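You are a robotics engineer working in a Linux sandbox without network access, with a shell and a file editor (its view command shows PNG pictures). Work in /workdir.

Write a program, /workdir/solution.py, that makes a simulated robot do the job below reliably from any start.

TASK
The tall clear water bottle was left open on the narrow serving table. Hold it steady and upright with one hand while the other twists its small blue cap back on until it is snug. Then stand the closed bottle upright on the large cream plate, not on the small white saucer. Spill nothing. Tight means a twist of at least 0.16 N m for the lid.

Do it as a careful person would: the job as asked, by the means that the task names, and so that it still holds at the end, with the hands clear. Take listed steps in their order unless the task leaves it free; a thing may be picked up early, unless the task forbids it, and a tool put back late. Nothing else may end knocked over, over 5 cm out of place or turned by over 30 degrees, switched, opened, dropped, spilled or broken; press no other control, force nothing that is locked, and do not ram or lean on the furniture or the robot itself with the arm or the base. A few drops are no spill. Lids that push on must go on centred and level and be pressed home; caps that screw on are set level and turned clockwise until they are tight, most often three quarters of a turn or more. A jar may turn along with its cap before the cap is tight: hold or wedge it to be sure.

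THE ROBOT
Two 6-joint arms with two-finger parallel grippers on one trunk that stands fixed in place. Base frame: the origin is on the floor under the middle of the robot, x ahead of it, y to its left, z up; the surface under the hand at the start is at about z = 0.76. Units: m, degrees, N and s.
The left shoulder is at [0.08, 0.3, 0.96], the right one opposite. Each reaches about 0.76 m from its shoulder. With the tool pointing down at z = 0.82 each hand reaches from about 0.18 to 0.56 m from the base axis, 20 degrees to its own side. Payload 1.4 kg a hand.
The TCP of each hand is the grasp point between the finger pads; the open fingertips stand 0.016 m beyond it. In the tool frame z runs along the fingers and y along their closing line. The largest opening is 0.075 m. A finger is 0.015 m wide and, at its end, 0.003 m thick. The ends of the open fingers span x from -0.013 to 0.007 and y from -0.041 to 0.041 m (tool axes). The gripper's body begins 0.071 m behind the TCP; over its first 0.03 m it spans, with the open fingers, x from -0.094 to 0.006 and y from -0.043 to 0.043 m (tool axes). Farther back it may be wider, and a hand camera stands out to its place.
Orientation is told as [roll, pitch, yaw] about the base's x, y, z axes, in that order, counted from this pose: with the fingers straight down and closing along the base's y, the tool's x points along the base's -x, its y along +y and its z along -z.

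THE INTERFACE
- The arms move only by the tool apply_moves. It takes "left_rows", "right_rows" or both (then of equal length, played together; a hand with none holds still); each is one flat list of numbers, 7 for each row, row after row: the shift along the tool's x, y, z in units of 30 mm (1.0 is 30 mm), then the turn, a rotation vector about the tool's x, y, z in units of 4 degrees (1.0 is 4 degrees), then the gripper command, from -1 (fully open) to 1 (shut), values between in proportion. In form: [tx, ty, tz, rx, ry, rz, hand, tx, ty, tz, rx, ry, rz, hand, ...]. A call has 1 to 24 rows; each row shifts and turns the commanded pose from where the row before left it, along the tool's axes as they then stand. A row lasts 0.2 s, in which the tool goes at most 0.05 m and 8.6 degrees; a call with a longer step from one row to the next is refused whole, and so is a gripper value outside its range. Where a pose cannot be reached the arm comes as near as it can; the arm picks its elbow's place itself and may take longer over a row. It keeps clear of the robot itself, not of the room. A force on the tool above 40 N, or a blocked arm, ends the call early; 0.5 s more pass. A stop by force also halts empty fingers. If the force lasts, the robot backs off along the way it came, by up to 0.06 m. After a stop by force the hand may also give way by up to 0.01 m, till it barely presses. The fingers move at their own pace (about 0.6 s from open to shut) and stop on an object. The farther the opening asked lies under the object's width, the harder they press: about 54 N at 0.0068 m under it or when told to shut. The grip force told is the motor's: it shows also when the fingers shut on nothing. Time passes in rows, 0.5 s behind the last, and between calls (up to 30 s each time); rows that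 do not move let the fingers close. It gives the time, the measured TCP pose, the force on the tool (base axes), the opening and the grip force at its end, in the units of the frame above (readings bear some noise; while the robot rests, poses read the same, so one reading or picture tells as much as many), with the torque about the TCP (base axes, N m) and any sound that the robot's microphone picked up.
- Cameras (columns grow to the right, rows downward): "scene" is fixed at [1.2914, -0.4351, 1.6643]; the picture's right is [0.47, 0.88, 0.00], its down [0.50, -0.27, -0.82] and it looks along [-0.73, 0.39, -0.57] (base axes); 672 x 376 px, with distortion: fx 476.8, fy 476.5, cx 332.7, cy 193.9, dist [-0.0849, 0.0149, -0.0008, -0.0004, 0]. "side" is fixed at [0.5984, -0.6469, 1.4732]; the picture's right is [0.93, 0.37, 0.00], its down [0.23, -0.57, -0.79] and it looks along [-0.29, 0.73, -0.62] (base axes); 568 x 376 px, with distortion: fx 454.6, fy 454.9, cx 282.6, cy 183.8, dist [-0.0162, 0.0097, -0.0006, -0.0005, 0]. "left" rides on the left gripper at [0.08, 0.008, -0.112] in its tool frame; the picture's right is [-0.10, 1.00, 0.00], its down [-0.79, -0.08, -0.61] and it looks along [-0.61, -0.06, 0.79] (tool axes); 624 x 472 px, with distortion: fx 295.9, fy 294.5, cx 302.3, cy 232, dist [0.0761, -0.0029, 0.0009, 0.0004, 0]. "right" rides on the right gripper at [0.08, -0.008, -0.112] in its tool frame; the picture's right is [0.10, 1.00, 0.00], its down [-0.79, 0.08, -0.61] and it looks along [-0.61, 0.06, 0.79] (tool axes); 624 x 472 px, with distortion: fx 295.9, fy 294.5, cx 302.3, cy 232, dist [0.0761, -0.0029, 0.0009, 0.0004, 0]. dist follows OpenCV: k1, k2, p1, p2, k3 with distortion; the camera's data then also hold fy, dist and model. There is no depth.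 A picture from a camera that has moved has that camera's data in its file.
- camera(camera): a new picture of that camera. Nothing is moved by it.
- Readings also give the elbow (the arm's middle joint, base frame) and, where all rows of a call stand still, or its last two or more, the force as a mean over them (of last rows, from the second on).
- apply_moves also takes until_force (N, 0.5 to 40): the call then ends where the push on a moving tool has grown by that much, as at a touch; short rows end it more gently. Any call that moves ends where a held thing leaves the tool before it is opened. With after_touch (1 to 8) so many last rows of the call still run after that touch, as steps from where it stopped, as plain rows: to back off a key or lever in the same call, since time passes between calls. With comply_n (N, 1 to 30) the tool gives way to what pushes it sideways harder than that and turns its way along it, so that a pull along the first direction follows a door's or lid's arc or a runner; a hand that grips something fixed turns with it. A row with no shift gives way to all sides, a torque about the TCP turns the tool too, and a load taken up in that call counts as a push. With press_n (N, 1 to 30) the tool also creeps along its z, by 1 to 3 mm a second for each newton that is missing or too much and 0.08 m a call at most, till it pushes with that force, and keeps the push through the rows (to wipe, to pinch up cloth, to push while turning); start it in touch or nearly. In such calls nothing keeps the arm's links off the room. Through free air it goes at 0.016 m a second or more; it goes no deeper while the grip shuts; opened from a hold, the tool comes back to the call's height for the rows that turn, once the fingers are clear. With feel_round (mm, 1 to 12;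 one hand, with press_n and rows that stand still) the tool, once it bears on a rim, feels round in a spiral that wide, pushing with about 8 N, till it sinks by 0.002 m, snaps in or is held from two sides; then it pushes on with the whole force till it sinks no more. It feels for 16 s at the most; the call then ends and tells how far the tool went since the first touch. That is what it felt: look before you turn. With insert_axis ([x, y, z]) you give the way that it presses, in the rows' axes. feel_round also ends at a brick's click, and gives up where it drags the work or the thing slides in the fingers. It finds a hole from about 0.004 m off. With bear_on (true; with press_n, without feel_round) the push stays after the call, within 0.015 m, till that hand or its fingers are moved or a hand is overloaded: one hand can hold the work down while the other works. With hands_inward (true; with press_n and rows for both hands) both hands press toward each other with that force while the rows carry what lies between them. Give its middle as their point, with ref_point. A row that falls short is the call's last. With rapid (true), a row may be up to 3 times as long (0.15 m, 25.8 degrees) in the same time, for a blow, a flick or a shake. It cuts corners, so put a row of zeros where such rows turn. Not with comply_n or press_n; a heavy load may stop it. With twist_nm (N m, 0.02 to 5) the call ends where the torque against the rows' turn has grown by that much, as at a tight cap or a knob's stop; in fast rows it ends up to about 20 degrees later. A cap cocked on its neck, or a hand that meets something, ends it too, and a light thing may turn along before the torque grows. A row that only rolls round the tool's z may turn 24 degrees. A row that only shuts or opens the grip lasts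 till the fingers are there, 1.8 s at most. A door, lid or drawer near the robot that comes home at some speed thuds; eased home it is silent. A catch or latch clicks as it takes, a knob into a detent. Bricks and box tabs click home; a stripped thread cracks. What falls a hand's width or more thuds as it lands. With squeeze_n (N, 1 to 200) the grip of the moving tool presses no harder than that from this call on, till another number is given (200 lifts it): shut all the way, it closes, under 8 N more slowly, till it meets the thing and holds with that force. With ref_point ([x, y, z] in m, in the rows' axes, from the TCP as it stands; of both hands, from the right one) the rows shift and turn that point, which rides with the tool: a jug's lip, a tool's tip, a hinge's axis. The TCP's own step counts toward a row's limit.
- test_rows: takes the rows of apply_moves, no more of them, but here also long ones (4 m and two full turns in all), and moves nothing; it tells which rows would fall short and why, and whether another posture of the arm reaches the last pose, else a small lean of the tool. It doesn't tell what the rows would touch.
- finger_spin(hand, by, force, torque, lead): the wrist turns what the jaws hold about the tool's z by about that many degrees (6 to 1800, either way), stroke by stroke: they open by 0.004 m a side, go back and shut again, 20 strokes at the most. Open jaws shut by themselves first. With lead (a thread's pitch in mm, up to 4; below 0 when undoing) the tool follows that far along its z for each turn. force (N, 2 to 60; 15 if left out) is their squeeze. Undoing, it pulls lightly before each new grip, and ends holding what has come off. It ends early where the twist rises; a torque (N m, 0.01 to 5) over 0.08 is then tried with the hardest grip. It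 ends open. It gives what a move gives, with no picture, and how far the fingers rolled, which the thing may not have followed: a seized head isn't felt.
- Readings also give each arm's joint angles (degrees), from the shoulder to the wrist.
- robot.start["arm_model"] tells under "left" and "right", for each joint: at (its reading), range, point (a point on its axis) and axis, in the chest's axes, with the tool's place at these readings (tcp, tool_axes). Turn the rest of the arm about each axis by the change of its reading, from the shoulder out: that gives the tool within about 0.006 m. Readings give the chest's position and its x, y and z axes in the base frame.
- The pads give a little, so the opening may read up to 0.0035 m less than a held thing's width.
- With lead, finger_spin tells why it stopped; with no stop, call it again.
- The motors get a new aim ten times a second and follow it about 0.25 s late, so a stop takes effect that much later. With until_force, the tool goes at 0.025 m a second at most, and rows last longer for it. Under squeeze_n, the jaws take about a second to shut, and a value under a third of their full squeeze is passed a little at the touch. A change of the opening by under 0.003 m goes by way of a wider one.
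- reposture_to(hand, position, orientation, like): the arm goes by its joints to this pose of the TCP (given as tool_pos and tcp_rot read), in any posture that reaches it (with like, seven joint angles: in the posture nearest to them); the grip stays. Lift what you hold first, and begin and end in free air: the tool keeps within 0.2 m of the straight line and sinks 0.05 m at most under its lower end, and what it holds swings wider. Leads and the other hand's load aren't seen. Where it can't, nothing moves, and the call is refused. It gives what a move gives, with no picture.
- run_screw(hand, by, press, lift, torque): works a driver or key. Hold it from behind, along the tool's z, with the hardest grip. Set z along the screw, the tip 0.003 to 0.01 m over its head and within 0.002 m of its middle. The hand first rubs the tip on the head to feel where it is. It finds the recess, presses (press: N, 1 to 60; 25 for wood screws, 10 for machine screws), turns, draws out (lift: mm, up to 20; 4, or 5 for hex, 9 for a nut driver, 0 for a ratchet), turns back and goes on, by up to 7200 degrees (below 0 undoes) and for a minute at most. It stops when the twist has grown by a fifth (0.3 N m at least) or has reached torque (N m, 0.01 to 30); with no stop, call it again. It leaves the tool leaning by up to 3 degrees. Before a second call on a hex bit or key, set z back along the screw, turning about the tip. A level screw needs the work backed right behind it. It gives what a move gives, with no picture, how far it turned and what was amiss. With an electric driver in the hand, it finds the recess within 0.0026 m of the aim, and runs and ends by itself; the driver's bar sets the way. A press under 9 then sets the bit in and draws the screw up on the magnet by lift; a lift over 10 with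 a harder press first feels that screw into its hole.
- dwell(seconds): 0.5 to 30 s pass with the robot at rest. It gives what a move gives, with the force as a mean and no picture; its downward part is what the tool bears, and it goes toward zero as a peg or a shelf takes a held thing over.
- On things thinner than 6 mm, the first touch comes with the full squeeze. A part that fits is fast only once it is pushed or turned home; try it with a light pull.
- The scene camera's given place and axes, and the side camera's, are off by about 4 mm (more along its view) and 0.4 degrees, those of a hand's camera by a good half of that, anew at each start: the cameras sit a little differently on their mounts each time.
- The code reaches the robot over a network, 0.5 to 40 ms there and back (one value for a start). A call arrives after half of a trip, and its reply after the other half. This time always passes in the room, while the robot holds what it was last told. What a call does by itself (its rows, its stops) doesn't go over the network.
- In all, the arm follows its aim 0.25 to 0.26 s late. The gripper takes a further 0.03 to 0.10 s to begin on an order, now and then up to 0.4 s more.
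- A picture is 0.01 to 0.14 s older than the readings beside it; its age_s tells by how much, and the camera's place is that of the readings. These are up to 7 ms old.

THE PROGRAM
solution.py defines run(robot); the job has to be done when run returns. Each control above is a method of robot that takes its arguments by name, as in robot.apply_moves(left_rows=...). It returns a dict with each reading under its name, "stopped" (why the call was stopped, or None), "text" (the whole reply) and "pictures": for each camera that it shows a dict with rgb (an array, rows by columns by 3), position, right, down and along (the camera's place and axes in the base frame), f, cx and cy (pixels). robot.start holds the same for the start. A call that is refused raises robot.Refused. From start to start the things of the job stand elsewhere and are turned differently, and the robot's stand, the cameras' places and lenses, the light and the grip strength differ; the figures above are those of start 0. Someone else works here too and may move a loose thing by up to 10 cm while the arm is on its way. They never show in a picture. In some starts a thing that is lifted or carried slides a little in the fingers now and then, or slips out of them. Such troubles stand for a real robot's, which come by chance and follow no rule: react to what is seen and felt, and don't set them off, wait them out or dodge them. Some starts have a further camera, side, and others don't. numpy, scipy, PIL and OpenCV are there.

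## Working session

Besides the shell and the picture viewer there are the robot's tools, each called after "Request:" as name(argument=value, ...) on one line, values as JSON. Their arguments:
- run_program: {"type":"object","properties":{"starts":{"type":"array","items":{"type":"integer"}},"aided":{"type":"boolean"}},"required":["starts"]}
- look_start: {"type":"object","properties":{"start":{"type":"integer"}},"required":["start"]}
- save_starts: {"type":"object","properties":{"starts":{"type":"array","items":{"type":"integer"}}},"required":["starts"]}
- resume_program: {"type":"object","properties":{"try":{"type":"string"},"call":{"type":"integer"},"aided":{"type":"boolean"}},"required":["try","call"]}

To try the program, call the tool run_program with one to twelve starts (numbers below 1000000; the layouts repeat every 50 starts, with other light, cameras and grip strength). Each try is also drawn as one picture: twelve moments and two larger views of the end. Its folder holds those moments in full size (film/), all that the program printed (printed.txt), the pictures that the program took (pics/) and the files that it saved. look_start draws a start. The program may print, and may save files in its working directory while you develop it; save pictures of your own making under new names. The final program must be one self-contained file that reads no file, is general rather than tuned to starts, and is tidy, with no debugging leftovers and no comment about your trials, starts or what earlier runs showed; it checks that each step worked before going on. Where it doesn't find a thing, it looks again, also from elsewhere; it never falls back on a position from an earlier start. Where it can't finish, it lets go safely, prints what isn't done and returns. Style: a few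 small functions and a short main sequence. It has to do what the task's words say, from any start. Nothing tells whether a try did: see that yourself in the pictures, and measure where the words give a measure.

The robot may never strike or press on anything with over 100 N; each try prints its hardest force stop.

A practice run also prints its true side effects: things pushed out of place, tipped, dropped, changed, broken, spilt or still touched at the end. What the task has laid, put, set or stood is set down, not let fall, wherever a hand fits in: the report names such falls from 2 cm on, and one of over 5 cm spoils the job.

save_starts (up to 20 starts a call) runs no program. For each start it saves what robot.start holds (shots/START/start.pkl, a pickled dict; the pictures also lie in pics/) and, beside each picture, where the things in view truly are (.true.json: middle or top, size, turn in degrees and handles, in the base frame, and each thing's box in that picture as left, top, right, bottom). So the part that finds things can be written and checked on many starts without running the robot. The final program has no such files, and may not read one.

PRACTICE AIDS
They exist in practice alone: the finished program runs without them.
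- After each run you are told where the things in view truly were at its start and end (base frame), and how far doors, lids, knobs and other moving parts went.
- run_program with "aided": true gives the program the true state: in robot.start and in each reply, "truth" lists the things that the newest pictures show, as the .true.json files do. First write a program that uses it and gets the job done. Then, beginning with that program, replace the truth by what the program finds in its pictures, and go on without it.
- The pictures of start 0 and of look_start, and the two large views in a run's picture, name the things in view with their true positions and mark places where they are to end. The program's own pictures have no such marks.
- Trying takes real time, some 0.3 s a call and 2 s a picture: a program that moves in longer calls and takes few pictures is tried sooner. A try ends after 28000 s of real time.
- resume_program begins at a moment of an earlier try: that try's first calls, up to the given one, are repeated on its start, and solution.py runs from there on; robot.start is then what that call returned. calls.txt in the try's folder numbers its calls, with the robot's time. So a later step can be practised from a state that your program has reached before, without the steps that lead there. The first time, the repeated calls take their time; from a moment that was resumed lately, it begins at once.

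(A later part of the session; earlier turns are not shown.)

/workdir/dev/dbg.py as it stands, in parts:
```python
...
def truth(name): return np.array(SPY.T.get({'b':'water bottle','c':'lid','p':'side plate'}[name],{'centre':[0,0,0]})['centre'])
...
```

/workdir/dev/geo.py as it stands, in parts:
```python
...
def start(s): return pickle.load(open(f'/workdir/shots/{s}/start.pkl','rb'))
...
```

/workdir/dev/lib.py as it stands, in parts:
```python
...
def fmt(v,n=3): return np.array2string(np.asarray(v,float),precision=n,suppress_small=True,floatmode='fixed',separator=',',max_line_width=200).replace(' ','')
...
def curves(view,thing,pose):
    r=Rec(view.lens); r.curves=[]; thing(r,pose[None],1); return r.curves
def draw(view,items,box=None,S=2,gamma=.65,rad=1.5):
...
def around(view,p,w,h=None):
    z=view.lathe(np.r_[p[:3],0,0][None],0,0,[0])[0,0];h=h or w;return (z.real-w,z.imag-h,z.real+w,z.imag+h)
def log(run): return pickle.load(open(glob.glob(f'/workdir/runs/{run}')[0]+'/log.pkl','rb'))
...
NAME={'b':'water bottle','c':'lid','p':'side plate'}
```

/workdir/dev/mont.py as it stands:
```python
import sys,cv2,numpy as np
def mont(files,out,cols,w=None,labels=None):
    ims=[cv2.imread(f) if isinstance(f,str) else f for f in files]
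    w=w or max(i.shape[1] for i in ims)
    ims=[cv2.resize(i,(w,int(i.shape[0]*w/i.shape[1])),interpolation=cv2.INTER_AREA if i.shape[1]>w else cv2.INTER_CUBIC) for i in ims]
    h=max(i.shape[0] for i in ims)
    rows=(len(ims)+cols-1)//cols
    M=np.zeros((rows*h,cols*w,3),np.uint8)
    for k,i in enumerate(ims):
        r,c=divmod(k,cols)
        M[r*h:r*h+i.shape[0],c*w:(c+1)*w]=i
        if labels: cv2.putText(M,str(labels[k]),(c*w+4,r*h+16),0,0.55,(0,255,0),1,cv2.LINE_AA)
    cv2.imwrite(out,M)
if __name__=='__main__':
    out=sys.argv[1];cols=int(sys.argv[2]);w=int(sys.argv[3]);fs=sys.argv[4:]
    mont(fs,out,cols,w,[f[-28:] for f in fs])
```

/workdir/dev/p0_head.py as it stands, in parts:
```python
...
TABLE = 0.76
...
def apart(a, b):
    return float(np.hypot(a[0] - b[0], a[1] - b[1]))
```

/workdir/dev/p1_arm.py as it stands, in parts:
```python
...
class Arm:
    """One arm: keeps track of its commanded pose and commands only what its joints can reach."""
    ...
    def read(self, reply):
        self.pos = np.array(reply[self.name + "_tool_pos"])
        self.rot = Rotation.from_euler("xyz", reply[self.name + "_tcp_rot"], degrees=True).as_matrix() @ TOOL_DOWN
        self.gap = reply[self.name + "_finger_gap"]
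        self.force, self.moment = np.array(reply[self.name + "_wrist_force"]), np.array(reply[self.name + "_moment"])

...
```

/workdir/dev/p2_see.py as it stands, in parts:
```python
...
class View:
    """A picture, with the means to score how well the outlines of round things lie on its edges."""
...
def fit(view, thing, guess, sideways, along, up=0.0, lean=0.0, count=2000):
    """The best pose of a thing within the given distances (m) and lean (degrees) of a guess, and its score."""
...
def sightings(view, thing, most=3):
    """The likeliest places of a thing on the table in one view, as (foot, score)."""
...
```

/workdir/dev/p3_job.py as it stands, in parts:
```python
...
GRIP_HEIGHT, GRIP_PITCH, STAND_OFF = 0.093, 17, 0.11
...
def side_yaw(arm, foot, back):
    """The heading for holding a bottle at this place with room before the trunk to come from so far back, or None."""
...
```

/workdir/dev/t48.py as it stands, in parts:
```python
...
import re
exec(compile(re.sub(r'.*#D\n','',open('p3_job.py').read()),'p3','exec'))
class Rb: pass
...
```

Request:
run_program(starts=[255,260,261,262,264,265,266,269,270,273,275,276], aided=true)

```text
start 255: the program ran to its end; ended at 247 s after 191 calls; force stops 0; side effects: none; picture: runs/054_start255/film.png
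truly, at the start (base frame, m): water bottle middle [0.349, -0.174, 0.866], turned -25.0 degrees; side plate middle [0.471, 0.247, 0.77], turned -7.0 degrees; lid middle [0.409, -0.29, 0.766], turned -90.0 degrees
truly, at the end (base frame, m): water bottle middle [0.479, 0.249, 0.873], turned 45.0 degrees; side plate middle [0.471, 0.247, 0.77], turned -7.0 degrees; lid middle [0.479, 0.249, 0.976], turned 98.0 degrees
[19 p5] FAKE [-39,49,0] [-65,54,0] [-57,-20,0]
Trouble: the bottle has been moved
[122 p31] SEATED after 3 want [1.2,0.0] B[364,-108,867]t0 C[365,-108,973]t1y-58
[152 p36] stroke True 98.15 [-0.19,0.12,0.34,0.32,0.37,0.37,0.60] 30.4 B[366,-107,867]t1 C[368,-105,970]t2y32
[154 p36] turned 272.09
[186 p50] end 0.92 [-0.600,-0.800] [8,2] B[479,249,873]t0 C[479,249,976]t0y98
[191 p51] time 246.6
Done.

start 260: the program ran to its end; ended at 332 s after 264 calls; force stops 0; side effects: none; picture: runs/054_start260/film.png
truly, at the start (base frame, m): water bottle middle [0.425, -0.112, 0.866], turned 140.0 degrees; side plate middle [0.531, 0.149, 0.77], turned -124.0 degrees; lid middle [0.52, -0.34, 0.766], turned -90.0 degrees; cloth napkin middle [0.823, -0.251, 0.768]
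truly, at the end (base frame, m): water bottle middle [0.535, 0.155, 0.873], turned 179.0 degrees; side plate middle [0.531, 0.149, 0.77], turned -124.0 degrees; lid middle [0.535, 0.155, 0.976], turned 73.0 degrees
[19 p5] FAKE [-30,-53,0] [-45,18,0] [-8,95,0]
Trouble: the bottle has been moved
[123 p30] SEATED after 5 want [-0.2,-0.5] B[425,-113,867]t0 C[425,-113,973]t0y-54
[175 p39] stroke True 14.1 [-0.20,0.04,0.31,0.36,0.35,0.38,0.50] 30.5 B[426,-113,867]t1 C[426,-113,970]t1y34
[177 p39] turned 269.11
[182 p40] TEXT bear ['stopped in row 7 (left hand): the held thing left the tool; ']
[183 p40] SLID 82 36.0 B[416,-104,868]t4 C[411,-98,971]t4y39
Trouble: the bottle slipped in the hand
[212 p46] SLID 79 36.9 B[409,-98,868]t4 C[404,-92,971]t4y41
Trouble: the bottle slipped in the hand
[259 p62] end 0.86 [3.100,1.200] [4,6] B[535,155,873]t0 C[535,155,976]t0y73
[264 p63] time 331.8
Done.

start 261: the program ran to its end; ended at 302 s after 243 calls; force stops 0; side effects: none; picture: runs/054_start261/film.png
truly, at the start (base frame, m): water bottle middle [0.51, -0.323, 0.866], turned -159.0 degrees; side plate middle [0.524, 0.272, 0.77], turned 148.0 degrees; lid middle [0.601, -0.39, 0.766], turned -90.0 degrees
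truly, at the end (base frame, m): water bottle middle [0.522, 0.273, 0.873], turned -127.0 degrees; side plate middle [0.524, 0.272, 0.77], turned 148.0 degrees; lid middle [0.522, 0.273, 0.976], turned 74.0 degrees
[19 p5] FAKE [8,-50,0] [-73,-28,0] [24,-50,0]
Trouble: the bottle has been moved
[151 p36] SEATED after 1 want [0.5,0.0] B[499,-167,867]t0 C[499,-167,973]t0y-63
[199 p45] stroke True 81.84 [-0.07,0.25,0.31,0.31,0.35,0.30,0.43] 30.7 B[498,-171,868]t4 C[499,-179,971]t4y29
[201 p45] turned 269.48
[229 p58] watch 0.5 -3.8 0.0 true -3.4
[231 p59] watch 0.47 -3.7 0.0 true -3.0
[238 p61] end 0.82 [1.500,2.100] [-2,1] B[522,273,873]t0 C[522,273,976]t0y74
[243 p62] time 302.2
Done.

start 262: the program ran to its end; ended at 282 s after 233 calls; force stops 0; side effects: none; picture: runs/054_start262/film.png
truly, at the start (base frame, m): water bottle middle [0.46, -0.382, 0.866], turned 78.0 degrees; side plate middle [0.538, 0.247, 0.77], turned 93.0 degrees; lid middle [0.48, -0.466, 0.766], turned -90.0 degrees
truly, at the end (base frame, m): water bottle middle [0.554, 0.235, 0.873], turned 167.0 degrees; side plate middle [0.538, 0.247, 0.77], turned 93.0 degrees; lid middle [0.554, 0.235, 0.976], turned 84.0 degrees
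[19 p5] FAKE [43,-6,0] [-65,21,0] [81,-3,0]
[50 p12] watch 0.53 10.9 0.0 true 1.2
[54 p14] watch 0.49 10.6 10.9 true 1.4
[56 p15] watch 0.45 9.5 10.9 true 0.8
[58 p16] watch 0.47 8.9 10.9 true 1.8
[60 p17] watch 0.49 8.5 10.9 true 1.6
Trouble: the cap has been moved
[152 p36] SEATED after 1 want [0.5,0.0] B[422,-177,867]t0 C[422,-177,973]t0y-49
[191 p43] stroke True 102.89 [-0.08,0.14,0.31,0.32,0.36,0.33,0.47] 31.0 B[421,-178,867]t1 C[420,-178,970]t1y40
[193 p43] turned 271.9
[228 p58] end 0.86 [-3.200,1.500] [16,-12] B[554,235,873]t0 C[554,235,976]t0y84
[233 p59] time 282.0
Done.

start 264: the program ran to its end; ended at 263 s after 207 calls; force stops 0; side effects: none; picture: runs/054_start264/film.png
truly, at the start (base frame, m): water bottle middle [0.401, -0.205, 0.866], turned -147.0 degrees; side plate middle [0.495, 0.259, 0.77], turned 47.0 degrees; lid middle [0.48, -0.345, 0.766], turned -90.0 degrees
truly, at the end (base frame, m): water bottle middle [0.49, 0.252, 0.873], turned -95.0 degrees; side plate middle [0.495, 0.259, 0.77], turned 47.0 degrees; lid middle [0.49, 0.252, 0.976], turned 74.0 degrees
[19 p5] FAKE [21,-90,0] [-0,-45,0] [-5,-75,0]
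Trouble: the bottle has been moved
[116 p27] SEATED after 2 want [-0.5,0.0] B[403,-205,867]t0 C[404,-205,973]t0y-67
[163 p34] stroke True 99.73 [-0.06,0.21,0.27,0.36,0.36,0.34,0.37,0.43] 30.6 B[406,-203,868]t3 C[407,-197,971]t4y23
[165 p34] turned 268.26
[202 p50] end 0.9 [1.900,0.200] [-5,-7] B[490,252,873]t0 C[490,252,976]t0y74
[207 p51] time 263.2
Done.

start 265: the program ran to its end; ended at 263 s after 213 calls; force stops 0; side effects: none; picture: runs/054_start265/film.png
truly, at the start (base frame, m): water bottle middle [0.502, -0.116, 0.866], turned -45.0 degrees; side plate middle [0.446, 0.283, 0.77], turned -88.0 degrees; lid middle [0.53, -0.349, 0.766], turned -90.0 degrees
truly, at the end (base frame, m): water bottle middle [0.449, 0.269, 0.873], turned 24.0 degrees; side plate middle [0.446, 0.283, 0.77], turned -88.0 degrees; lid middle [0.449, 0.269, 0.976], turned 99.0 degrees
[19 p5] FAKE [56,-24,0] [-70,-1,0] [-11,46,0]
Trouble: the bottle has been moved
[112 p27] SEATED after 1 want [0.5,0.0] B[503,-116,866]t0 C[503,-116,973]t0y-60
[173 p38] stroke True 68.86 [-0.13,0.21,0.17,0.40,0.36,0.36,0.37,0.50] 30.5 B[503,-117,867]t0 C[503,-118,970]t0y29
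[175 p38] turned 271.52
[208 p52] end 0.89 [-0.900,3.600] [3,-14] B[449,269,873]t0 C[449,269,976]t0y99
[213 p53] time 262.6
Done.

start 266: the program ran to its end; ended at 302 s after 242 calls; force stops 0; side effects: none; picture: runs/054_start266/film.png
truly, at the start (base frame, m): water bottle middle [0.409, -0.434, 0.866], turned -38.0 degrees; side plate middle [0.55, 0.225, 0.77], turned -83.0 degrees; lid middle [0.53, -0.494, 0.766], turned -90.0 degrees
truly, at the end (base frame, m): water bottle middle [0.551, 0.221, 0.873], turned 37.0 degrees; side plate middle [0.55, 0.225, 0.77], turned -83.0 degrees; lid middle [0.551, 0.221, 0.976], turned 76.0 degrees
[19 p5] FAKE [59,-29,0] [-70,19,0] [41,-88,0]
Trouble: the bottle has been moved
[67 p21] watch 0.71 11.2 0.0 true 10.6
[151 p39] SEATED after 1 want [0.5,0.0] B[437,-220,867]t0 C[437,-220,973]t0y-54
[198 p47] stroke True 12.33 [-0.20,0.14,0.31,0.36,0.28,0.38,0.54] 30.4 B[437,-220,867]t1 C[436,-219,970]t1y34
[200 p47] turned 274.28
[237 p63] end 0.89 [1.700,0.900] [1,-4] B[551,221,873]t0 C[551,221,976]t0y76
[242 p64] time 302.3
Done.

start 269: the program ran to its end; ended at 280 s after 225 calls; force stops 0; side effects: none; picture: runs/054_start269/film.png
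truly, at the start (base frame, m): water bottle middle [0.377, -0.164, 0.866], turned -88.0 degrees; side plate middle [0.471, 0.284, 0.77], turned 33.0 degrees; lid middle [0.48, -0.3, 0.766], turned -90.0 degrees; cloth napkin middle [0.823, -0.301, 0.768]
truly, at the end (base frame, m): water bottle middle [0.471, 0.272, 0.873], turned -28.0 degrees; side plate middle [0.471, 0.284, 0.77], turned 33.0 degrees; lid middle [0.471, 0.272, 0.976], turned 76.0 degrees
[19 p5] FAKE [23,79,0] [33,79,0] [-18,-39,0]
Trouble: the bottle has been moved
[115 p28] SEATED after 3 want [0.0,0.0] B[378,-164,867]t0 C[378,-164,973]t0y-74
[151 p35] stroke True 95.11 [-0.09,0.17,0.26,0.35,0.36,0.38,0.39,0.48] 30.5 B[377,-165,867]t1 C[376,-165,970]t1y14
[153 p35] turned 273.37
[158 p36] TEXT bear ['stopped in row 7 (left hand): the held thing left the tool; ']
[159 p36] SLID 85 31.7 B[372,-156,868]t5 C[367,-150,971]t5y14
Trouble: the bottle slipped in the hand
[220 p58] end 0.88 [1.800,-2.000] [0,-12] B[471,272,873]t0 C[471,272,976]t0y76
[225 p59] time 279.7
Done.

start 270: the program ran to its end; ended at 244 s after 193 calls; force stops 0; side effects: none; picture: runs/054_start270/film.png
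truly, at the start (base frame, m): water bottle middle [0.404, -0.115, 0.866], turned -135.0 degrees; side plate middle [0.526, 0.293, 0.77], turned -79.0 degrees; lid middle [0.48, -0.251, 0.766], turned -90.0 degrees; cloth napkin middle [0.823, -0.251, 0.768]
truly, at the end (base frame, m): water bottle middle [0.535, 0.288, 0.873], turned -84.0 degrees; side plate middle [0.526, 0.293, 0.77], turned -79.0 degrees; lid middle [0.535, 0.289, 0.976], turned 72.0 degrees
[19 p5] FAKE [70,17,0] [55,81,0] [-97,18,0]
Trouble: the bottle has been moved
[114 p27] SEATED after 1 want [0.5,0.0] B[404,-116,867]t0 C[404,-116,973]t0y-69
[151 p34] stroke True 103.58 [-0.10,0.22,0.29,0.34,0.31,0.45] 30.9 B[402,-118,867]t1 C[400,-118,970]t1y21
[153 p34] turned 272.2
[188 p49] end 0.86 [0.300,-3.500] [9,-5] B[535,288,873]t0 C[535,289,976]t0y72
[193 p50] time 244.1
Done.

start 273: the program ran to its end; ended at 316 s after 262 calls; force stops 0; side effects: none; picture: runs/054_start273/film.png
truly, at the start (base frame, m): water bottle middle [0.449, -0.122, 0.866], turned 168.0 degrees; side plate middle [0.491, 0.292, 0.77], turned 6.0 degrees; lid middle [0.541, -0.34, 0.766], turned -90.0 degrees; cloth napkin middle [0.823, -0.251, 0.768]
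truly, at the end (base frame, m): water bottle middle [0.49, 0.288, 0.873], turned -143.0 degrees; side plate middle [0.491, 0.292, 0.77], turned 6.0 degrees; lid middle [0.49, 0.288, 0.976], turned 84.0 degrees
[19 p5] FAKE [8,49,0] [78,-19,0] [-86,-32,0]
Trouble: the cap is not where it was seen
[135 p32] SEATED after 10 want [-1.5,0.5] B[450,-123,867]t0 C[451,-123,973]t0y-55
[185 p41] stroke True 49.77 [-0.17,0.23,0.30,0.40,0.33,0.35,0.34,0.49] 30.8 B[451,-122,867]t1 C[452,-121,970]t1y34
[187 p41] turned 268.07
[193 p42] SLID 70 46.5 B[448,-121,868]t4 C[444,-115,971]t4y33
Trouble: the bottle slipped in the hand
[242 p57] watch 0.49 -2.7 0.0 true -1.5
[244 p58] watch 0.5 -2.0 0.0 true -0.6
[257 p63] end 0.88 [4.200,-1.600] [-1,-4] B[490,288,873]t0 C[490,288,976]t0y84
[262 p64] time 316.3
Done.

start 275: the program ran to its end; ended at 359 s after 299 calls; force stops 0; side effects: none; picture: runs/054_start275/film.png
truly, at the start (base frame, m): water bottle middle [0.549, -0.29, 0.866], turned -70.0 degrees; side plate middle [0.41, 0.31, 0.77], turned -177.0 degrees; lid middle [0.48, -0.347, 0.766], turned -90.0 degrees
truly, at the end (base frame, m): water bottle middle [0.426, 0.347, 0.873], turned 77.0 degrees; side plate middle [0.41, 0.31, 0.77], turned -177.0 degrees; lid middle [0.426, 0.347, 0.976], turned 129.0 degrees
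[19 p5] FAKE [40,11,0] [31,32,0] [48,-33,0]
[43 p11] watch 0.61 42.8 0.0 true 45.4
Trouble: the cap has been moved
[155 p38] SEATED after 5 want [-0.5,-0.5] B[424,-179,867]t0 C[424,-179,973]t0y-60
[197 p46] stroke True 112.91 [-0.12,0.14,0.30,0.33,0.34,0.37,0.36,0.42] 30.6 B[425,-179,867]t2 C[424,-175,971]t2y29
[199 p46] turned 271.93
[204 p47] TEXT bear ['stopped in row 8 (left hand): the held thing left the tool; ']
[205 p47] SLID 83 29.8 B[416,-170,868]t3 C[412,-165,971]t3y28
Trouble: the bottle slipped in the hand
[233 p54] TEXT bear ['stopped in row 6 (left hand): the held thing left the tool; ']
[234 p54] SLID 74 40.8 B[443,-152,868]t3 C[438,-151,971]t3y33
Trouble: the bottle slipped in the hand
[294 p76] end 0.88 [-4.500,2.700] [16,37] B[426,347,873]t0 C[426,347,976]t0y129
[299 p77] time 359.1
Done.

start 276: the program ran to its end; ended at 323 s after 261 calls; force stops 0; side effects: none; picture: runs/054_start276/film.png
truly, at the start (base frame, m): water bottle middle [0.37, -0.515, 0.866], turned -73.0 degrees; side plate middle [0.495, 0.108, 0.77], turned 55.0 degrees; lid middle [0.48, -0.567, 0.766], turned -90.0 degrees
truly, at the end (base frame, m): water bottle middle [0.488, 0.1, 0.873], turned 19.0 degrees; side plate middle [0.495, 0.108, 0.77], turned 55.0 degrees; lid middle [0.488, 0.1, 0.976], turned 53.0 degrees
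[19 p5] FAKE [44,-20,0] [30,37,0] [-3,72,0]
Trouble: the bottle has been moved
[165 p43] SEATED after 4 want [-0.8,-0.2] B[406,-233,867]t0 C[406,-234,974]t4y-45
[221 p53] stroke True 14.59 [-0.16,0.17,0.31,0.38,0.51] 30.8 B[405,-234,867]t3 C[403,-229,971]t3y15
[223 p53] turned 296.8
[256 p68] end 0.87 [4.200,0.800] [-7,-8] B[488,100,873]t0 C[488,100,976]t0y53
[261 p69] time 322.7
Done.
```

```bash
cd /workdir/runs; grep -h 'survey\|\] plate\|set down\|\] end\|\] grip' 054_start275/notes.txt | cut -c1-140; for d in 054_*; do echo -n "$d: "; grep -h '\] plate' $d/notes.txt | awk '{printf "%s ",$4}'; grep -h '\] survey' $d/notes.txt | awk '{printf " S%s%s%s ",$4,$5,$6}'; echo; done; grep -h 'rest\|SEATED\|stroke\|\] cap' 054_start276/notes.txt | cut -c1-150
```

```text
[19 p5] survey [1,5] [1,6] [9,15]
[41 p10] grip 61.6 [550,-290,855] B[549,-291,867]t0 C[480,-347,766]t0y-90
[54 p16] set down [0,2,6] 46 61.6 B[430,-173,868]t5 C[480,-347,766]t0y-90
[80 p21] grip 63.6 [410,-182,880] B[423,-179,867]t0 C[480,-347,766]t0y-90
[203 p47] plate [21,39] [15,-489] B[425,-179,867]t2 C[424,-175,971]t2y29
[229 p52] grip 63.5 [406,-178,880] B[420,-176,867]t0 C[420,-175,970]t0y28
[230 p53] plate [23,36] [10,-486] B[420,-176,867]t0 C[420,-175,970]t0y28
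[258 p59] grip 63.8 [434,-156,879] B[449,-154,867]t0 C[449,-153,970]t0y33
[259 p60] plate [8,29] [39,-464] B[449,-154,867]t0 C[449,-153,970]t0y33
[288 p75] plate [11,21] [19,34] B[429,344,910]t3 C[433,341,1013]t3y129
[290 p75] set down [-1,1,3] -8 62.4 B[428,345,873]t2 C[430,343,977]t2y129
[294 p76] end 0.88 [-4.500,2.700] [16,37] B[426,347,873]t0 C[426,347,976]t0y129
054_start255: [1,3] [1,2]  S[3,-6][5,2][0,0]  S[5,-2][6,2][1,-1] 
054_start260: [-0,8] [-1,8] [-1,8] [-0,8]  S[12,-9][4,-4][3,1]  S[12,-11][4,-4][3,2] 
054_start261: [1,3] [2,3]  S[-12,-3][-9,-1][-1,-5]  S[-10,-2][-9,1][-2,-5] 
054_start262: [1,-7] [-1,-6]  S[-5,-2][-2,-9][-4,-16] 
054_start264: [-7,-3] [-4,-0]  S[3,-1][-2,-4][-7,2]  S[3,-3][-1,1][-7,2] 
054_start265: [3,-12] [5,-12]  S[-3,1][0,-9][3,-7]  S[-1,1][-1,-10][1,-7] 
054_start266: [-6,1] [-6,-4]  S[-5,-3][-8,-2][-5,0]  S[-5,-3][-8,-1][-5,0] 
054_start269: [-1,-10] [-0,-10] [-1,-11]  S[-7,1][-3,-17][-2,-8]  S[-6,0][-3,-16][-2,-9] 
054_start270: [4,-0] [4,1]  S[-4,-6][-2,-9][3,-6]  S[-3,-6][-1,-2][3,-6] 
054_start273: [6,2] [6,1] [6,2]  S[13,6][10,-11][-1,2] 
054_start275: [21,39] [23,36] [8,29] [11,21]  S[1,5][1,6][9,15] 
054_start276: None [-13,-0] None  S[-11,-2][-10,-5][15,-4]  S[-11,-2][-11,-6][15,-3] 
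[113 p33] cap 0.96 [8,-9,10] [4.200,1.900] 85 B[406,-232,867]t0 C[480,-567,766]t0y-90
[113 p33] cap hover 78
[115 p34] cap 0.96 [4,4,-4] [2.000,1.000] 77 B[406,-232,867]t0 C[480,-567,766]t0y-90
[119 p35] cap 0.95 [1,5,-2] [2.100,1.300] 78 B[406,-232,867]t0 C[480,-567,766]t0y-90
[122 p36] cap 0.94 [0,1,-1] [0.900,1.900] 78 B[406,-232,867]t0 C[480,-567,766]t0y-90
[127 p36] cap low [-0,1,-2] B[406,-232,867]t0 C[480,-567,766]t0y-90
[128 p36] cap grip 31.0 B[406,-232,867]t0 C[481,-566,767]t0y-90
[149 p40] rest 0.57 off [-2.4,1.2] true [-1.0,0.2] moved [-2.9,-1.2,4.0] B[406,-233,867]t0 C[405,-233,979]t3y-44
[154 p41] rest 0.64 off [1.7,-1.1] true [2.7,-1.6] moved [-1.6,-0.4,1.4] B[406,-233,867]t0 C[409,-234,980]t3y-44
[158 p42] rest 0.66 off [1.0,0.9] true [2.2,0.6] moved [-0.1,0.1,0.1] B[406,-233,867]t0 C[408,-232,980]t3y-44
[161 p43] rest 0.63 off [0.2,0.1] true [1.0,-0.2] moved [1.3,0.2,-3.4] B[406,-233,867]t0 C[407,-233,981]t5y-45
[165 p43] SEATED after 4 want [-0.8,-0.2] B[406,-233,867]t0 C[406,-234,974]t4y-45
[167 p44] stroke False 44.78 [0.13] 31.0 B[406,-233,867]t0 C[406,-233,973]t0y-89
[190 p48] stroke False 119.11 [0.13] 30.8 B[410,-231,867]t2 C[412,-227,972]t3y151
[206 p51] stroke False 118.32 [0.29] 30.5 B[409,-231,867]t3 C[409,-227,971]t3y30
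[221 p53] stroke True 14.59 [-0.16,0.17,0.31,0.38,0.51] 30.8 B[405,-234,867]t3 C[403,-229,971]t3y15
```

```bash
cd /workdir/dev; cat > t52.py <<'E'
from lib import *
ims=[]
for run,ps in (('054_start275',(0,47,60,75)),('054_start276',None)):
    L=log(run)
    if ps is None: ps=[i for i,(w,c,r) in enumerate(L) if w=='stand_on_plate' and c=='scene'][-2:]
    for p in ps:
        w,c,r=L[p]
        if c!='scene': p=[i for i,(w,c,r) in enumerate(L) if c=='scene'][0]; w,c,r=L[p]
        v=View(r['pictures'][c],.012); t=np.array(r['T']['side plate']['centre'])
        S=sightings(v,plate_lying); print(run,p,c,[(fmt((f-t)*1e3,0),round(s,2)) for f,s in S])
        pose,score=fit(v,plate_lying,np.r_[S[0][0],0,0],.001,.001)
        ims.append(draw(v,[(curves(v,plate_lying,pose),(0,0,255))],around(v,t,70,50),S=3,gamma=1,rad=1))
cv2.imwrite('o.png',np.vstack([np.hstack(ims[:3]),np.hstack(ims[3:6])]))
E
timeout 200 python t52.py
```

```text
054_start275 0 scene [('[8.,21.,-4.]', 0.89), ('[-179.,-128.,-14.]', 0.45), ('[419.,-212.,-12.]', 0.54)]
054_start275 47 scene [('[21.,39.,-15.]', 0.66), ('[-168.,-111.,-16.]', 0.43), ('[422.,-207.,-16.]', 0.55)]
054_start275 60 scene [('[8.,29.,-5.]', 0.63), ('[-175.,-128.,-14.]', 0.45), ('[419.,-212.,-10.]', 0.54)]
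054_start275 75 scene [('[11.,21.,-4.]', 0.66), ('[-173.,-128.,-14.]', 0.46), ('[419.,-212.,-13.]', 0.55)]
054_start276 65 scene [('[286.,-0.,-4.]', 0.46), ('[-13.,-0.,-14.]', 0.58), ('[30.,-36.,-9.]', 0.34)]
054_start276 67 scene [('[291.,-33.,-11.]', 0.47), ('[329.,474.,-15.]', 0.49), ('[-19.,-5.,-12.]', 0.52)]
```

View /workdir/dev/o.png

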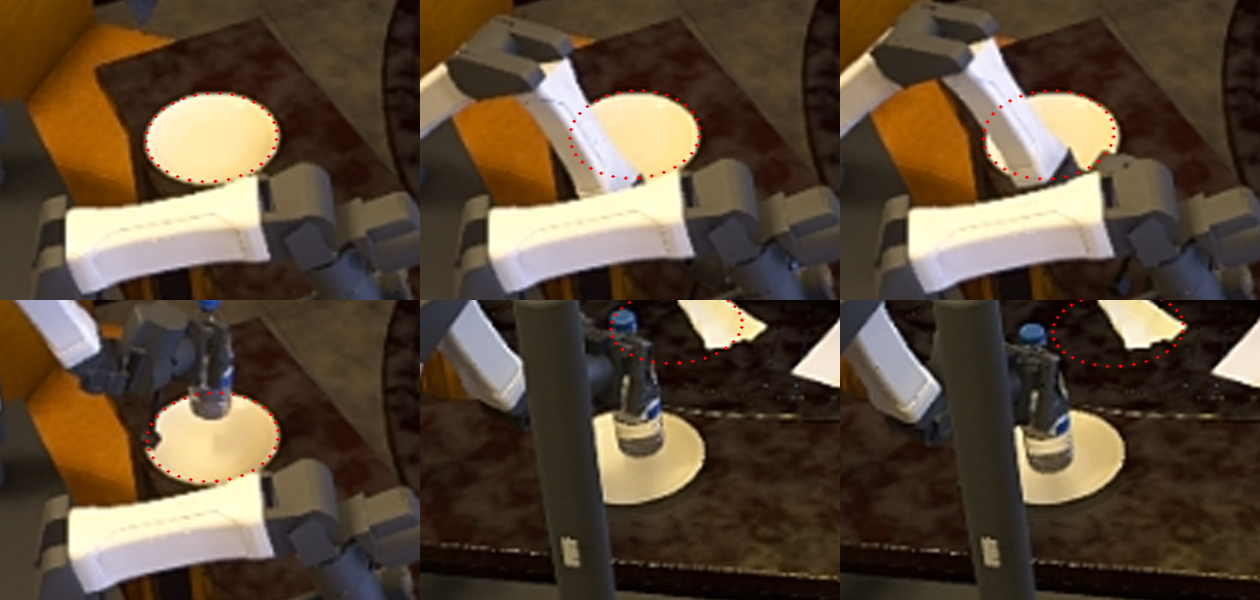

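```bash
cd /workdir/runs; cat 04[1267]_*/notes.txt 05[04]_*/notes.txt | grep -o 'TROUBLE [a-zA-Z ,'"'"']*' | sed 's/ B$//' | sort | uniq -c | sort -rn; grep -l 'cap was not gripped\|cap slipped' 0[345]*/notes.txt; cd ../dev; cat t44.py | head -30
```

```text
     38 TROUBLE stopped in row 
     13 TROUBLE the bottle slipped in the hand
     10 TROUBLE not everything was found on the table
      9 TROUBLE the cap has been moved
      9 TROUBLE the bottle has been moved
      5 TROUBLE the right hand did not get to its place
      3 TROUBLE the bottle's neck is not where it should be
      2 TROUBLE the cap is not where it was seen
      2 TROUBLE the bottle slipped out of the hand
      1 TROUBLE the cap is not seen on the mouth
import pickle,glob,sys
import numpy as np
for d in sorted(glob.glob('../runs/0[1-9]*')):
    try: C,st=pickle.load(open(d+'/calls.pkl','rb'))
    except Exception: continue
    out=[]
    for arm in('left','right'):
      cur=None
      for n,who,name,k,r in C:
        if arm+'_rows' not in k: continue
        g=r[arm+'_finger_gap']; 
        if who=='take_bottle' and k.get('squeeze_n') and g>.055:
            cur=[arm[0],k['squeeze_n'],round(r[arm+'_finger_force']),round(g*1e3,1),'']; out.append(cur); z0=r[arm+'_tool_pos'][2]
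        elif cur and k[arm+'_rows'][-1]>0:
            cur[4]+='.' if g>.057 else ('s' if g>.033 else 'n' if g>.02 else '0')
        else: cur=None
    if out: print(d[8:],' | '.join(' '.join(map(str,c)) for c in out))
```

```bash
cd /workdir/runs; for d in 04[1267]_* 05[04]_*; do echo -n "${d#*start}:"; grep -h 'in hand' $d/notes.txt | tail -1 | awk '{printf "%s %s  ",$5,$6}'; done | fold -w 200; echo; for d in 04[1267]_* 05[04]_*; do grep -h 'SEATED' $d/notes.txt | awk '{printf "%s/%s ",$5,substr($9,index($9,"]")+1,2)}'; done
```

```text
152:0.65 [2.2,3.2,1.1]  153:0.51 [6.4,0.6,-2.3]  163:0.5 [-0.7,1.8,2.1]  176:0.78 [3.1,0.6,-6.0]  194:0.55 [4.9,0.6,-6.7]  196:0.49 [-0.9,-0.4,2.2]  196:200:0.63 [2.8,3.0,-1.3]  201:0.78 [-0.4,1.4,-4.
9]  202:0.73 [-1.2,-1.2,3.0]  203:0.43 [7.5,-0.4,-1.9]  213:0.53 [0.9,0.4,2.0]  217:0.78 [-0.9,-1.9,-2.9]  224:0.53 [-3.6,-4.6,5.1]  152:0.78 [-3.1,0.4,-1.2]  153:0.55 [1.4,-0.5,-0.8]  196:0.54 [-2.2,
-1.8,4.5]  201:0.58 [6.0,4.0,-2.0]  204:0.45 [5.9,1.9,1.9]  205:0.68 [5.7,1.5,-4.1]  206:0.56 [7.8,1.3,0.1]  224:0.55 [-3.6,-5.2,4.8]  257:0.53 [5.9,4.6,-3.7]  258:0.71 [-1.8,-2.1,2.3]  259:0.63 [1.9,
3.4,1.7]  263:0.68 [-0.5,-6.1,-1.1]  267:0.75 [1.7,2.2,-3.6]  268:0.77 [-2.6,-1.0,0.9]  271:0.67 [2.0,0.7,-1.5]  272:0.64 [7.0,2.9,-1.8]  274:0.52 [-6.8,-4.3,5.5]  296:0.66 [-1.8,-2.5,2.1]  298:0.74 [
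-1.5,-2.0,-1.5]  299:250:0.65 [-0.8,-1.2,0.9]  251:0.54 [6.5,2.2,-2.2]  252:0.79 [-4.0,-3.5,-2.1]  253:0.42 [6.8,3.9,-3.0]  254:0.51 [3.4,-0.7,1.1]  256:0.65 [3.0,0.8,1.7]  283:0.56 [5.2,6.1,3.5]  296
:0.62 [-1.4,-1.3,5.1]  299:0.75 [-1.0,1.2,-1.6]  313:0.46 [0.1,-2.5,2.4]  324:0.49 [-4.3,-2.7,4.8]  346:0.56 [-2.7,-3.9,-1.0]  255:0.48 [7.8,2.5,-1.3]  260:0.62 [6.6,4.2,0.1]  261:0.55 [4.5,0.1,1.6]  
262:0.59 [6.4,1.7,0.7]  264:0.69 [3.0,2.9,-4.6]  265:0.55 [8.3,0.8,0.3]  266:0.73 [-0.5,-2.1,1.9]  269:0.53 [7.0,0.6,4.3]  270:0.64 [2.7,2.9,-2.0]  273:0.64 [7.1,3.2,-1.3]  275:0.58 [7.2,3.1,-0.9]  27
6:0.62 [6.0,5.0,-4.3]  
1/t1 3/t1 2/t1 2/t0 4/t1 4/t0 5/t4 7/t1 4/t4 6/t0 2/t0 2/t0 1/t1 8/t4 4/t1 1/t0 1/t0 6/t0 1/t0 2/t0 3/t0 3/t1 2/t0 1/t1 4/t0 2/t0 1/t0 2/t1 7/t1 3/t0 1/t0 1/t0 5/t1 2/t1 3/t1 1/t0 1/t0 1/t0 1/t0 14/t0 2/t0 1/t1 3/t1 3/t1 5/t0 1/t0 1/t0 2/t0 1/t0 1/t0 3/t0 1/t0 10/t0 5/t0 4/t4 
```

```bash
cd /workdir/dev; cat > t53.py <<'E'
from lib import *
import re
exec(compile(re.sub(r'.*#D\n','',open('p3_job.py').read()),'p3','exec'))
class Rb: pass
rb=Rb();rb.start=geo.start(0);L=Arm(rb,'left')
P={}
for s in range(50):
    T=geo.truth(s)
    for k in 'bp':
        c=T[NAME[k]]['centre']; P[(round(c[0]/.04),round(c[1]/.04))]=k
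for i in range(20,-2,-1):
    row=''
    for j in range(20,-16,-1):
        q=np.array([i*.04,j*.04,TABLE]); d=apart(q,L.base)
        if d>.82 or d<.15: ch=' '
        else:
            a=side_yaw(L,q,STAND_OFF) is not None
            ch='#' if a else ('+' if side_yaw(L,q,.075) is not None else '.')
        row+=ch+P.get((i,j),' ')
    print(f'{i*.04:5.2f}',row)
E
timeout 570 python t53.py
```

```text
 0.80         . . . . . . . . . . . . . . . . . .                             
 0.76     . . . . . . . # # # # # # # # . . . . . . .                         
 0.72   . . . . . # # # # # # # # # # # # # # . . . . .                       
 0.68 . . . . # # # # # # # #p# # # # # # # # # # . . . .                     
 0.64 . . # # # # # # # # # # # # # # # # # # # # # # . . .                   
 0.60 . # # # # # # # # # # # #p# #p# # # # # # # # # # . . .                 
 0.56 # # # # # # # # # # # #p#p# #p#p# # # #b# # # # #b# . .b.          b    
 0.52 # # # # # # # # # # #p#p# #p#p# #p#p# #b# # # #b# # #b.b.b.b            
 0.48 # # # # # # # # #p# #p# #p#p#p#p# #p#p# #b#b#b#b# #b# #b.b. .b          
 0.44 # # # # # # # # # # # #p# #p#p# #p# # # # #b# #b#b# # #b.b. .           
 0.40 # # # # # # # # # # #p# #p#p#p# #p# #p# # # # #b# #b#b#b# . . .b        
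 0.36 # # # # # # # # # # + +p+ + + + # # # # # # # #b#b# # # # . . .    b   b
 0.32 # # # # # # # # + + . . . . . . + + # # # # # # # # # # # # . .         
 0.28 # # # # # # # + + . . . . . . . .b+ + # # # # # # # # # # # . . .       
 0.24 # # # # # # + + . . . . . . . . . . + + # # # # # # # # # # . . .       
 0.20 # # # # # # + . . . . .     . . . . . + # # # # # # # # # # . . .       
 0.16 # # # # # + . . . .             . . . . + # # # # # # # # # . . .       
 0.12 # # # # # + .p. . .             . . . . + # # # # # # # # # . . .       
 0.08 # # # # # + . . .                 . . . . # # # # # # # # # . . .       
 0.04 # # # # # +p. . .                 . . . . . . . # # # # . . . . .       
 0.00 # # # # # + . . . .             . . . . . . . . . . . . . . . . .       
-0.04 # # # # # + . . . .             . . . . . . . . . . . . . . . . .       
```

```bash
cd /workdir/dev; cat build.sh; wc -l p0_head.py p1_arm.py p2_see.py p3_job.py dbg.py; cat p0_head.py p1_arm.py
```

```text
#!/bin/sh
cd /workdir/dev; cat p0_head.py p1_arm.py p2_see.py p3_job.py $1 dbg.py > ../solution.py; python -c "import ast;ast.parse(open('/workdir/solution.py').read())"
   56 p0_head.py
  131 p1_arm.py
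  196 p2_see.py
  558 p3_job.py
   48 dbg.py
  989 total
"""Screw the cap onto the open water bottle, then stand the bottle on the large plate."""
from functools import lru_cache

import cv2
import numpy as np
from scipy.optimize import least_squares
from scipy.spatial.transform import Rotation

UP = np.array([0.0, 0.0, 1.0])
TOOL_DOWN = np.diag([-1.0, 1.0, -1.0])
TABLE = 0.76
JOINT_STIFFNESS = np.array([80, 80, 80, 10, 10, 10])


class Trouble(Exception):
    """A step that did not work."""


# ---------------------------------------------------------------- geometry

def unit(v):
    return v / (np.linalg.norm(v, axis=-1, keepdims=True) + 1e-12)


def turn(degrees):
    return Rotation.from_rotvec(np.radians(degrees)).as_matrix()


def angles(matrix):
    return np.degrees(Rotation.from_matrix(matrix).as_rotvec())


def facing(yaw, pitch):
    """Tool axes with the fingers heading along yaw and pointing pitch degrees below level."""
    return turn(yaw * UP) @ turn([0, pitch - 90, 0]) @ TOOL_DOWN


def yaw_of(rot):
    return float(np.degrees(np.arctan2(-rot[0, 1], rot[1, 1])))


def pitch_of(rot):
    return float(np.degrees(np.arctan2(-rot[2, 2], -rot[2, 0])))


def heading(yaw):
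    return turn(yaw * UP)[:, 0]


def at_height(p, z):
    return np.array([p[0], p[1], z])


def apart(a, b):
    return float(np.hypot(a[0] - b[0], a[1] - b[1]))


# ---------------------------------------------------------------- moving

class Arm:
    """One arm: keeps track of its commanded pose and commands only what its joints can reach."""

    def __init__(self, robot, name):
        self.robot, self.name, self.grip, self.load = robot, name, -1.0, 0.0
        self.first_height, self.grip_height, self.slips, self.pitch, self.picked_at = 0.0, 0.0, 0, 90, None
        model, chest = robot.start["arm_model"][name], np.array(robot.start["chest position"])
        joints = [i for i, axis in enumerate(model["axis"]) if any(axis)]
        self.zero, limits, points, axes = (np.array(model[key], float)[joints] for key in ("at", "range", "point", "axis"))
        self.limits = np.array([limits[:, 0] + [3, 3, 36, 3, 3, 3], limits[:, 1] - 3])
        self.points, self.axes = points + chest, unit(axes)
        self.tcp_zero = model["tcp"] + chest
        self.rot_zero = Rotation.from_matrix(np.transpose(model["tool_axes"])).as_matrix()
        self.base = at_height(self.points[0], 0)
        self.read(robot.start)
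        self.aim, self.aim_rot = self.goal, self.goal_rot = self.pos, self.rot

    def read(self, reply):
        self.pos = np.array(reply[self.name + "_tool_pos"])
        self.rot = Rotation.from_euler("xyz", reply[self.name + "_tcp_rot"], degrees=True).as_matrix() @ TOOL_DOWN
        self.gap = reply[self.name + "_finger_gap"]
        self.force, self.moment = np.array(reply[self.name + "_wrist_force"]), np.array(reply[self.name + "_moment"])

    def bearing(self, p):
        return float(np.degrees(np.arctan2(p[1] - self.base[1], p[0] - self.base[0])))

    def polar(self, radius, yaw, z):
        return self.base + radius * heading(yaw) + z * UP

    def chain(self, joints):
        """Tool position, tool axes and Jacobian at these joint angles."""
        rot, shift, points, axes = np.eye(3), np.zeros(3), [], []
        for point, axis, step in zip(self.points, self.axes, turn(self.axes * (joints - self.zero)[:, None])):
            points.append(rot @ point + shift)
            axes.append(rot @ axis)
            rot, shift = rot @ step, shift + rot @ (point - step @ point)
        tcp = rot @ self.tcp_zero + shift
        return tcp, rot @ self.rot_zero, np.c_[np.cross(axes, tcp - np.array(points)), axes].T

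    def posture(self, pos, rot):
        """The joint angles that come nearest to a pose, and by how much (m) they miss it."""
        weights = np.array([1, 1, 1, 0.3, 0.3, 0.3])

        def miss(joints):
            reached, reached_rot, _ = self.chain(joints)
            return weights * np.r_[reached - pos, np.radians(angles(reached_rot @ rot.T))]

        swing = self.zero[0] + self.axes[0, 2] * (self.bearing(pos) - self.bearing(self.tcp_zero))
        fit = least_squares(miss, np.clip([swing, 35, 105, 0, 90, 0], *self.limits), bounds=self.limits, max_nfev=30,
                            jac=lambda joints: np.radians(weights[:, None] * self.chain(joints)[2]), gtol=1e-10)
        return fit.x, np.linalg.norm(fit.fun)

    def reaches(self, pos, rot, spare=4):
        joints, miss = self.posture(pos, rot)
        return miss < 0.001 and (np.abs(self.limits - joints) > spare).all()

    def play(self, poses, **options):
        """Command a list of poses, one a row. Returns why the robot stopped early, or None."""
        for first in range(0, len(poses), 24):
            rows, aim, aim_rot = [], self.aim, self.aim_rot
            for pos, rot in poses[first:first + 24]:
                pos, rot, _ = self.chain(self.posture(pos, rot)[0])
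                rows += [*(aim_rot.T @ (pos - aim) / 0.03), *(angles(aim_rot.T @ rot) / 4), self.grip]
                aim, aim_rot = pos, rot
            reply = self.robot.apply_moves(**{self.name + "_rows": [float(v) for v in rows]}, **options)
            self.read(reply)
            if "passed its limit" in reply["text"] and reply[self.name + "_joint angles"][3] < 48:
                self.limits[0, 2] = min(self.limits[0, 2] + 4, 50)  # with the elbow near straight, friction reads as force
            if reply["stopped"] or "out of reach" in reply["text"]:
                self.aim, self.aim_rot = self.pos, self.rot
                return reply["stopped"]
            self.aim, self.aim_rot = aim, aim_rot
        return None

    def arc(self, pos, rot, to_pos, to_rot):
        """The way between two poses round the arm's base: its length, its turn and the pose at a share of it."""
        begin, end = (np.array([apart(p, self.base), self.bearing(p), p[2]]) for p in (pos, to_pos))
        swing = end[1] - begin[1]
        twist = angles(rot.T @ turn(-swing * UP) @ to_rot)
        return (np.linalg.norm((end - begin) * [1, np.radians(max(begin[0], end[0])), 1]),
                np.linalg.norm(rot @ twist + swing * UP),
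                lambda share: (self.polar(*(begin + share * (end - begin))), turn(share * swing * UP) @ rot @ turn(share * twist)))

    def glide(self, pos, rot, speed=0.15, **options):
        """Ease the commanded pose to a new one."""
        length, degrees, along = self.arc(self.aim, self.aim_rot, pos, rot)
        count = int(1 + 1.5 * max(length / speed / 0.2, degrees / 7))
        t = np.arange(1, count + 1) / count
        return self.play([along(share) for share in t * t * (3 - 2 * t)], **options)

    def braced(self, pos, rot, load):
        """What to command so that the soft joints, giving way under a load (N), bring the tool to a pose."""
        jacobian = self.chain(self.posture(pos, rot)[0])[2]
        sag = jacobian @ (jacobian[2] * load / JOINT_STIFFNESS)
        return pos + sag[:3], turn(np.degrees(sag[3:])) @ rot

    def bear(self, poses, load):
        """Go through poses with a load in the hand: pull a little harder than it needs, then leave a part of it to friction."""
        rows = [(self.aim, self.aim_rot)]
        for pos, rot in poses:
            length, _, along = self.arc(*rows[-1], *self.braced(pos, rot, 1.25 * load))
            rows += [along(share) for share in np.linspace(0, 1, int(length / 0.035) + 4)[1:]]
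        self.goal, self.goal_rot, self.load = pos, rot, load
        return self.play(rows[1:] + [rows[-1], self.braced(pos, rot, 0.75 * load)])

    def move(self, pos, rot=None, **options):
        self.goal, self.goal_rot = pos, self.goal_rot if rot is None else rot
        if stop := self.glide(self.goal, self.goal_rot, **options):
            raise Trouble(stop)

    def reach(self, pos, rot=None, **options):
        """Go to a pose in free air and work off what friction has left of the way."""
        self.move(pos, rot, **options)
        for _ in range(3):
            shift, twist = pos - self.pos, angles(self.goal_rot @ self.rot.T)
            if np.linalg.norm(shift) < 0.0012 and np.linalg.norm(twist) < 0.7:
                break
            self.glide(self.aim + 0.8 * shift, turn(0.7 * twist) @ self.aim_rot)
        if np.linalg.norm(pos - self.pos) > 0.012:
            raise Trouble(f"the {self.name} hand did not get to its place")

    def fingers(self, grip, **options):
        self.grip = grip
        self.play([(self.aim, self.aim_rot)], **options)

    def look(self):
        return View(self.robot.camera(camera=self.name)["pictures"][self.name])
```

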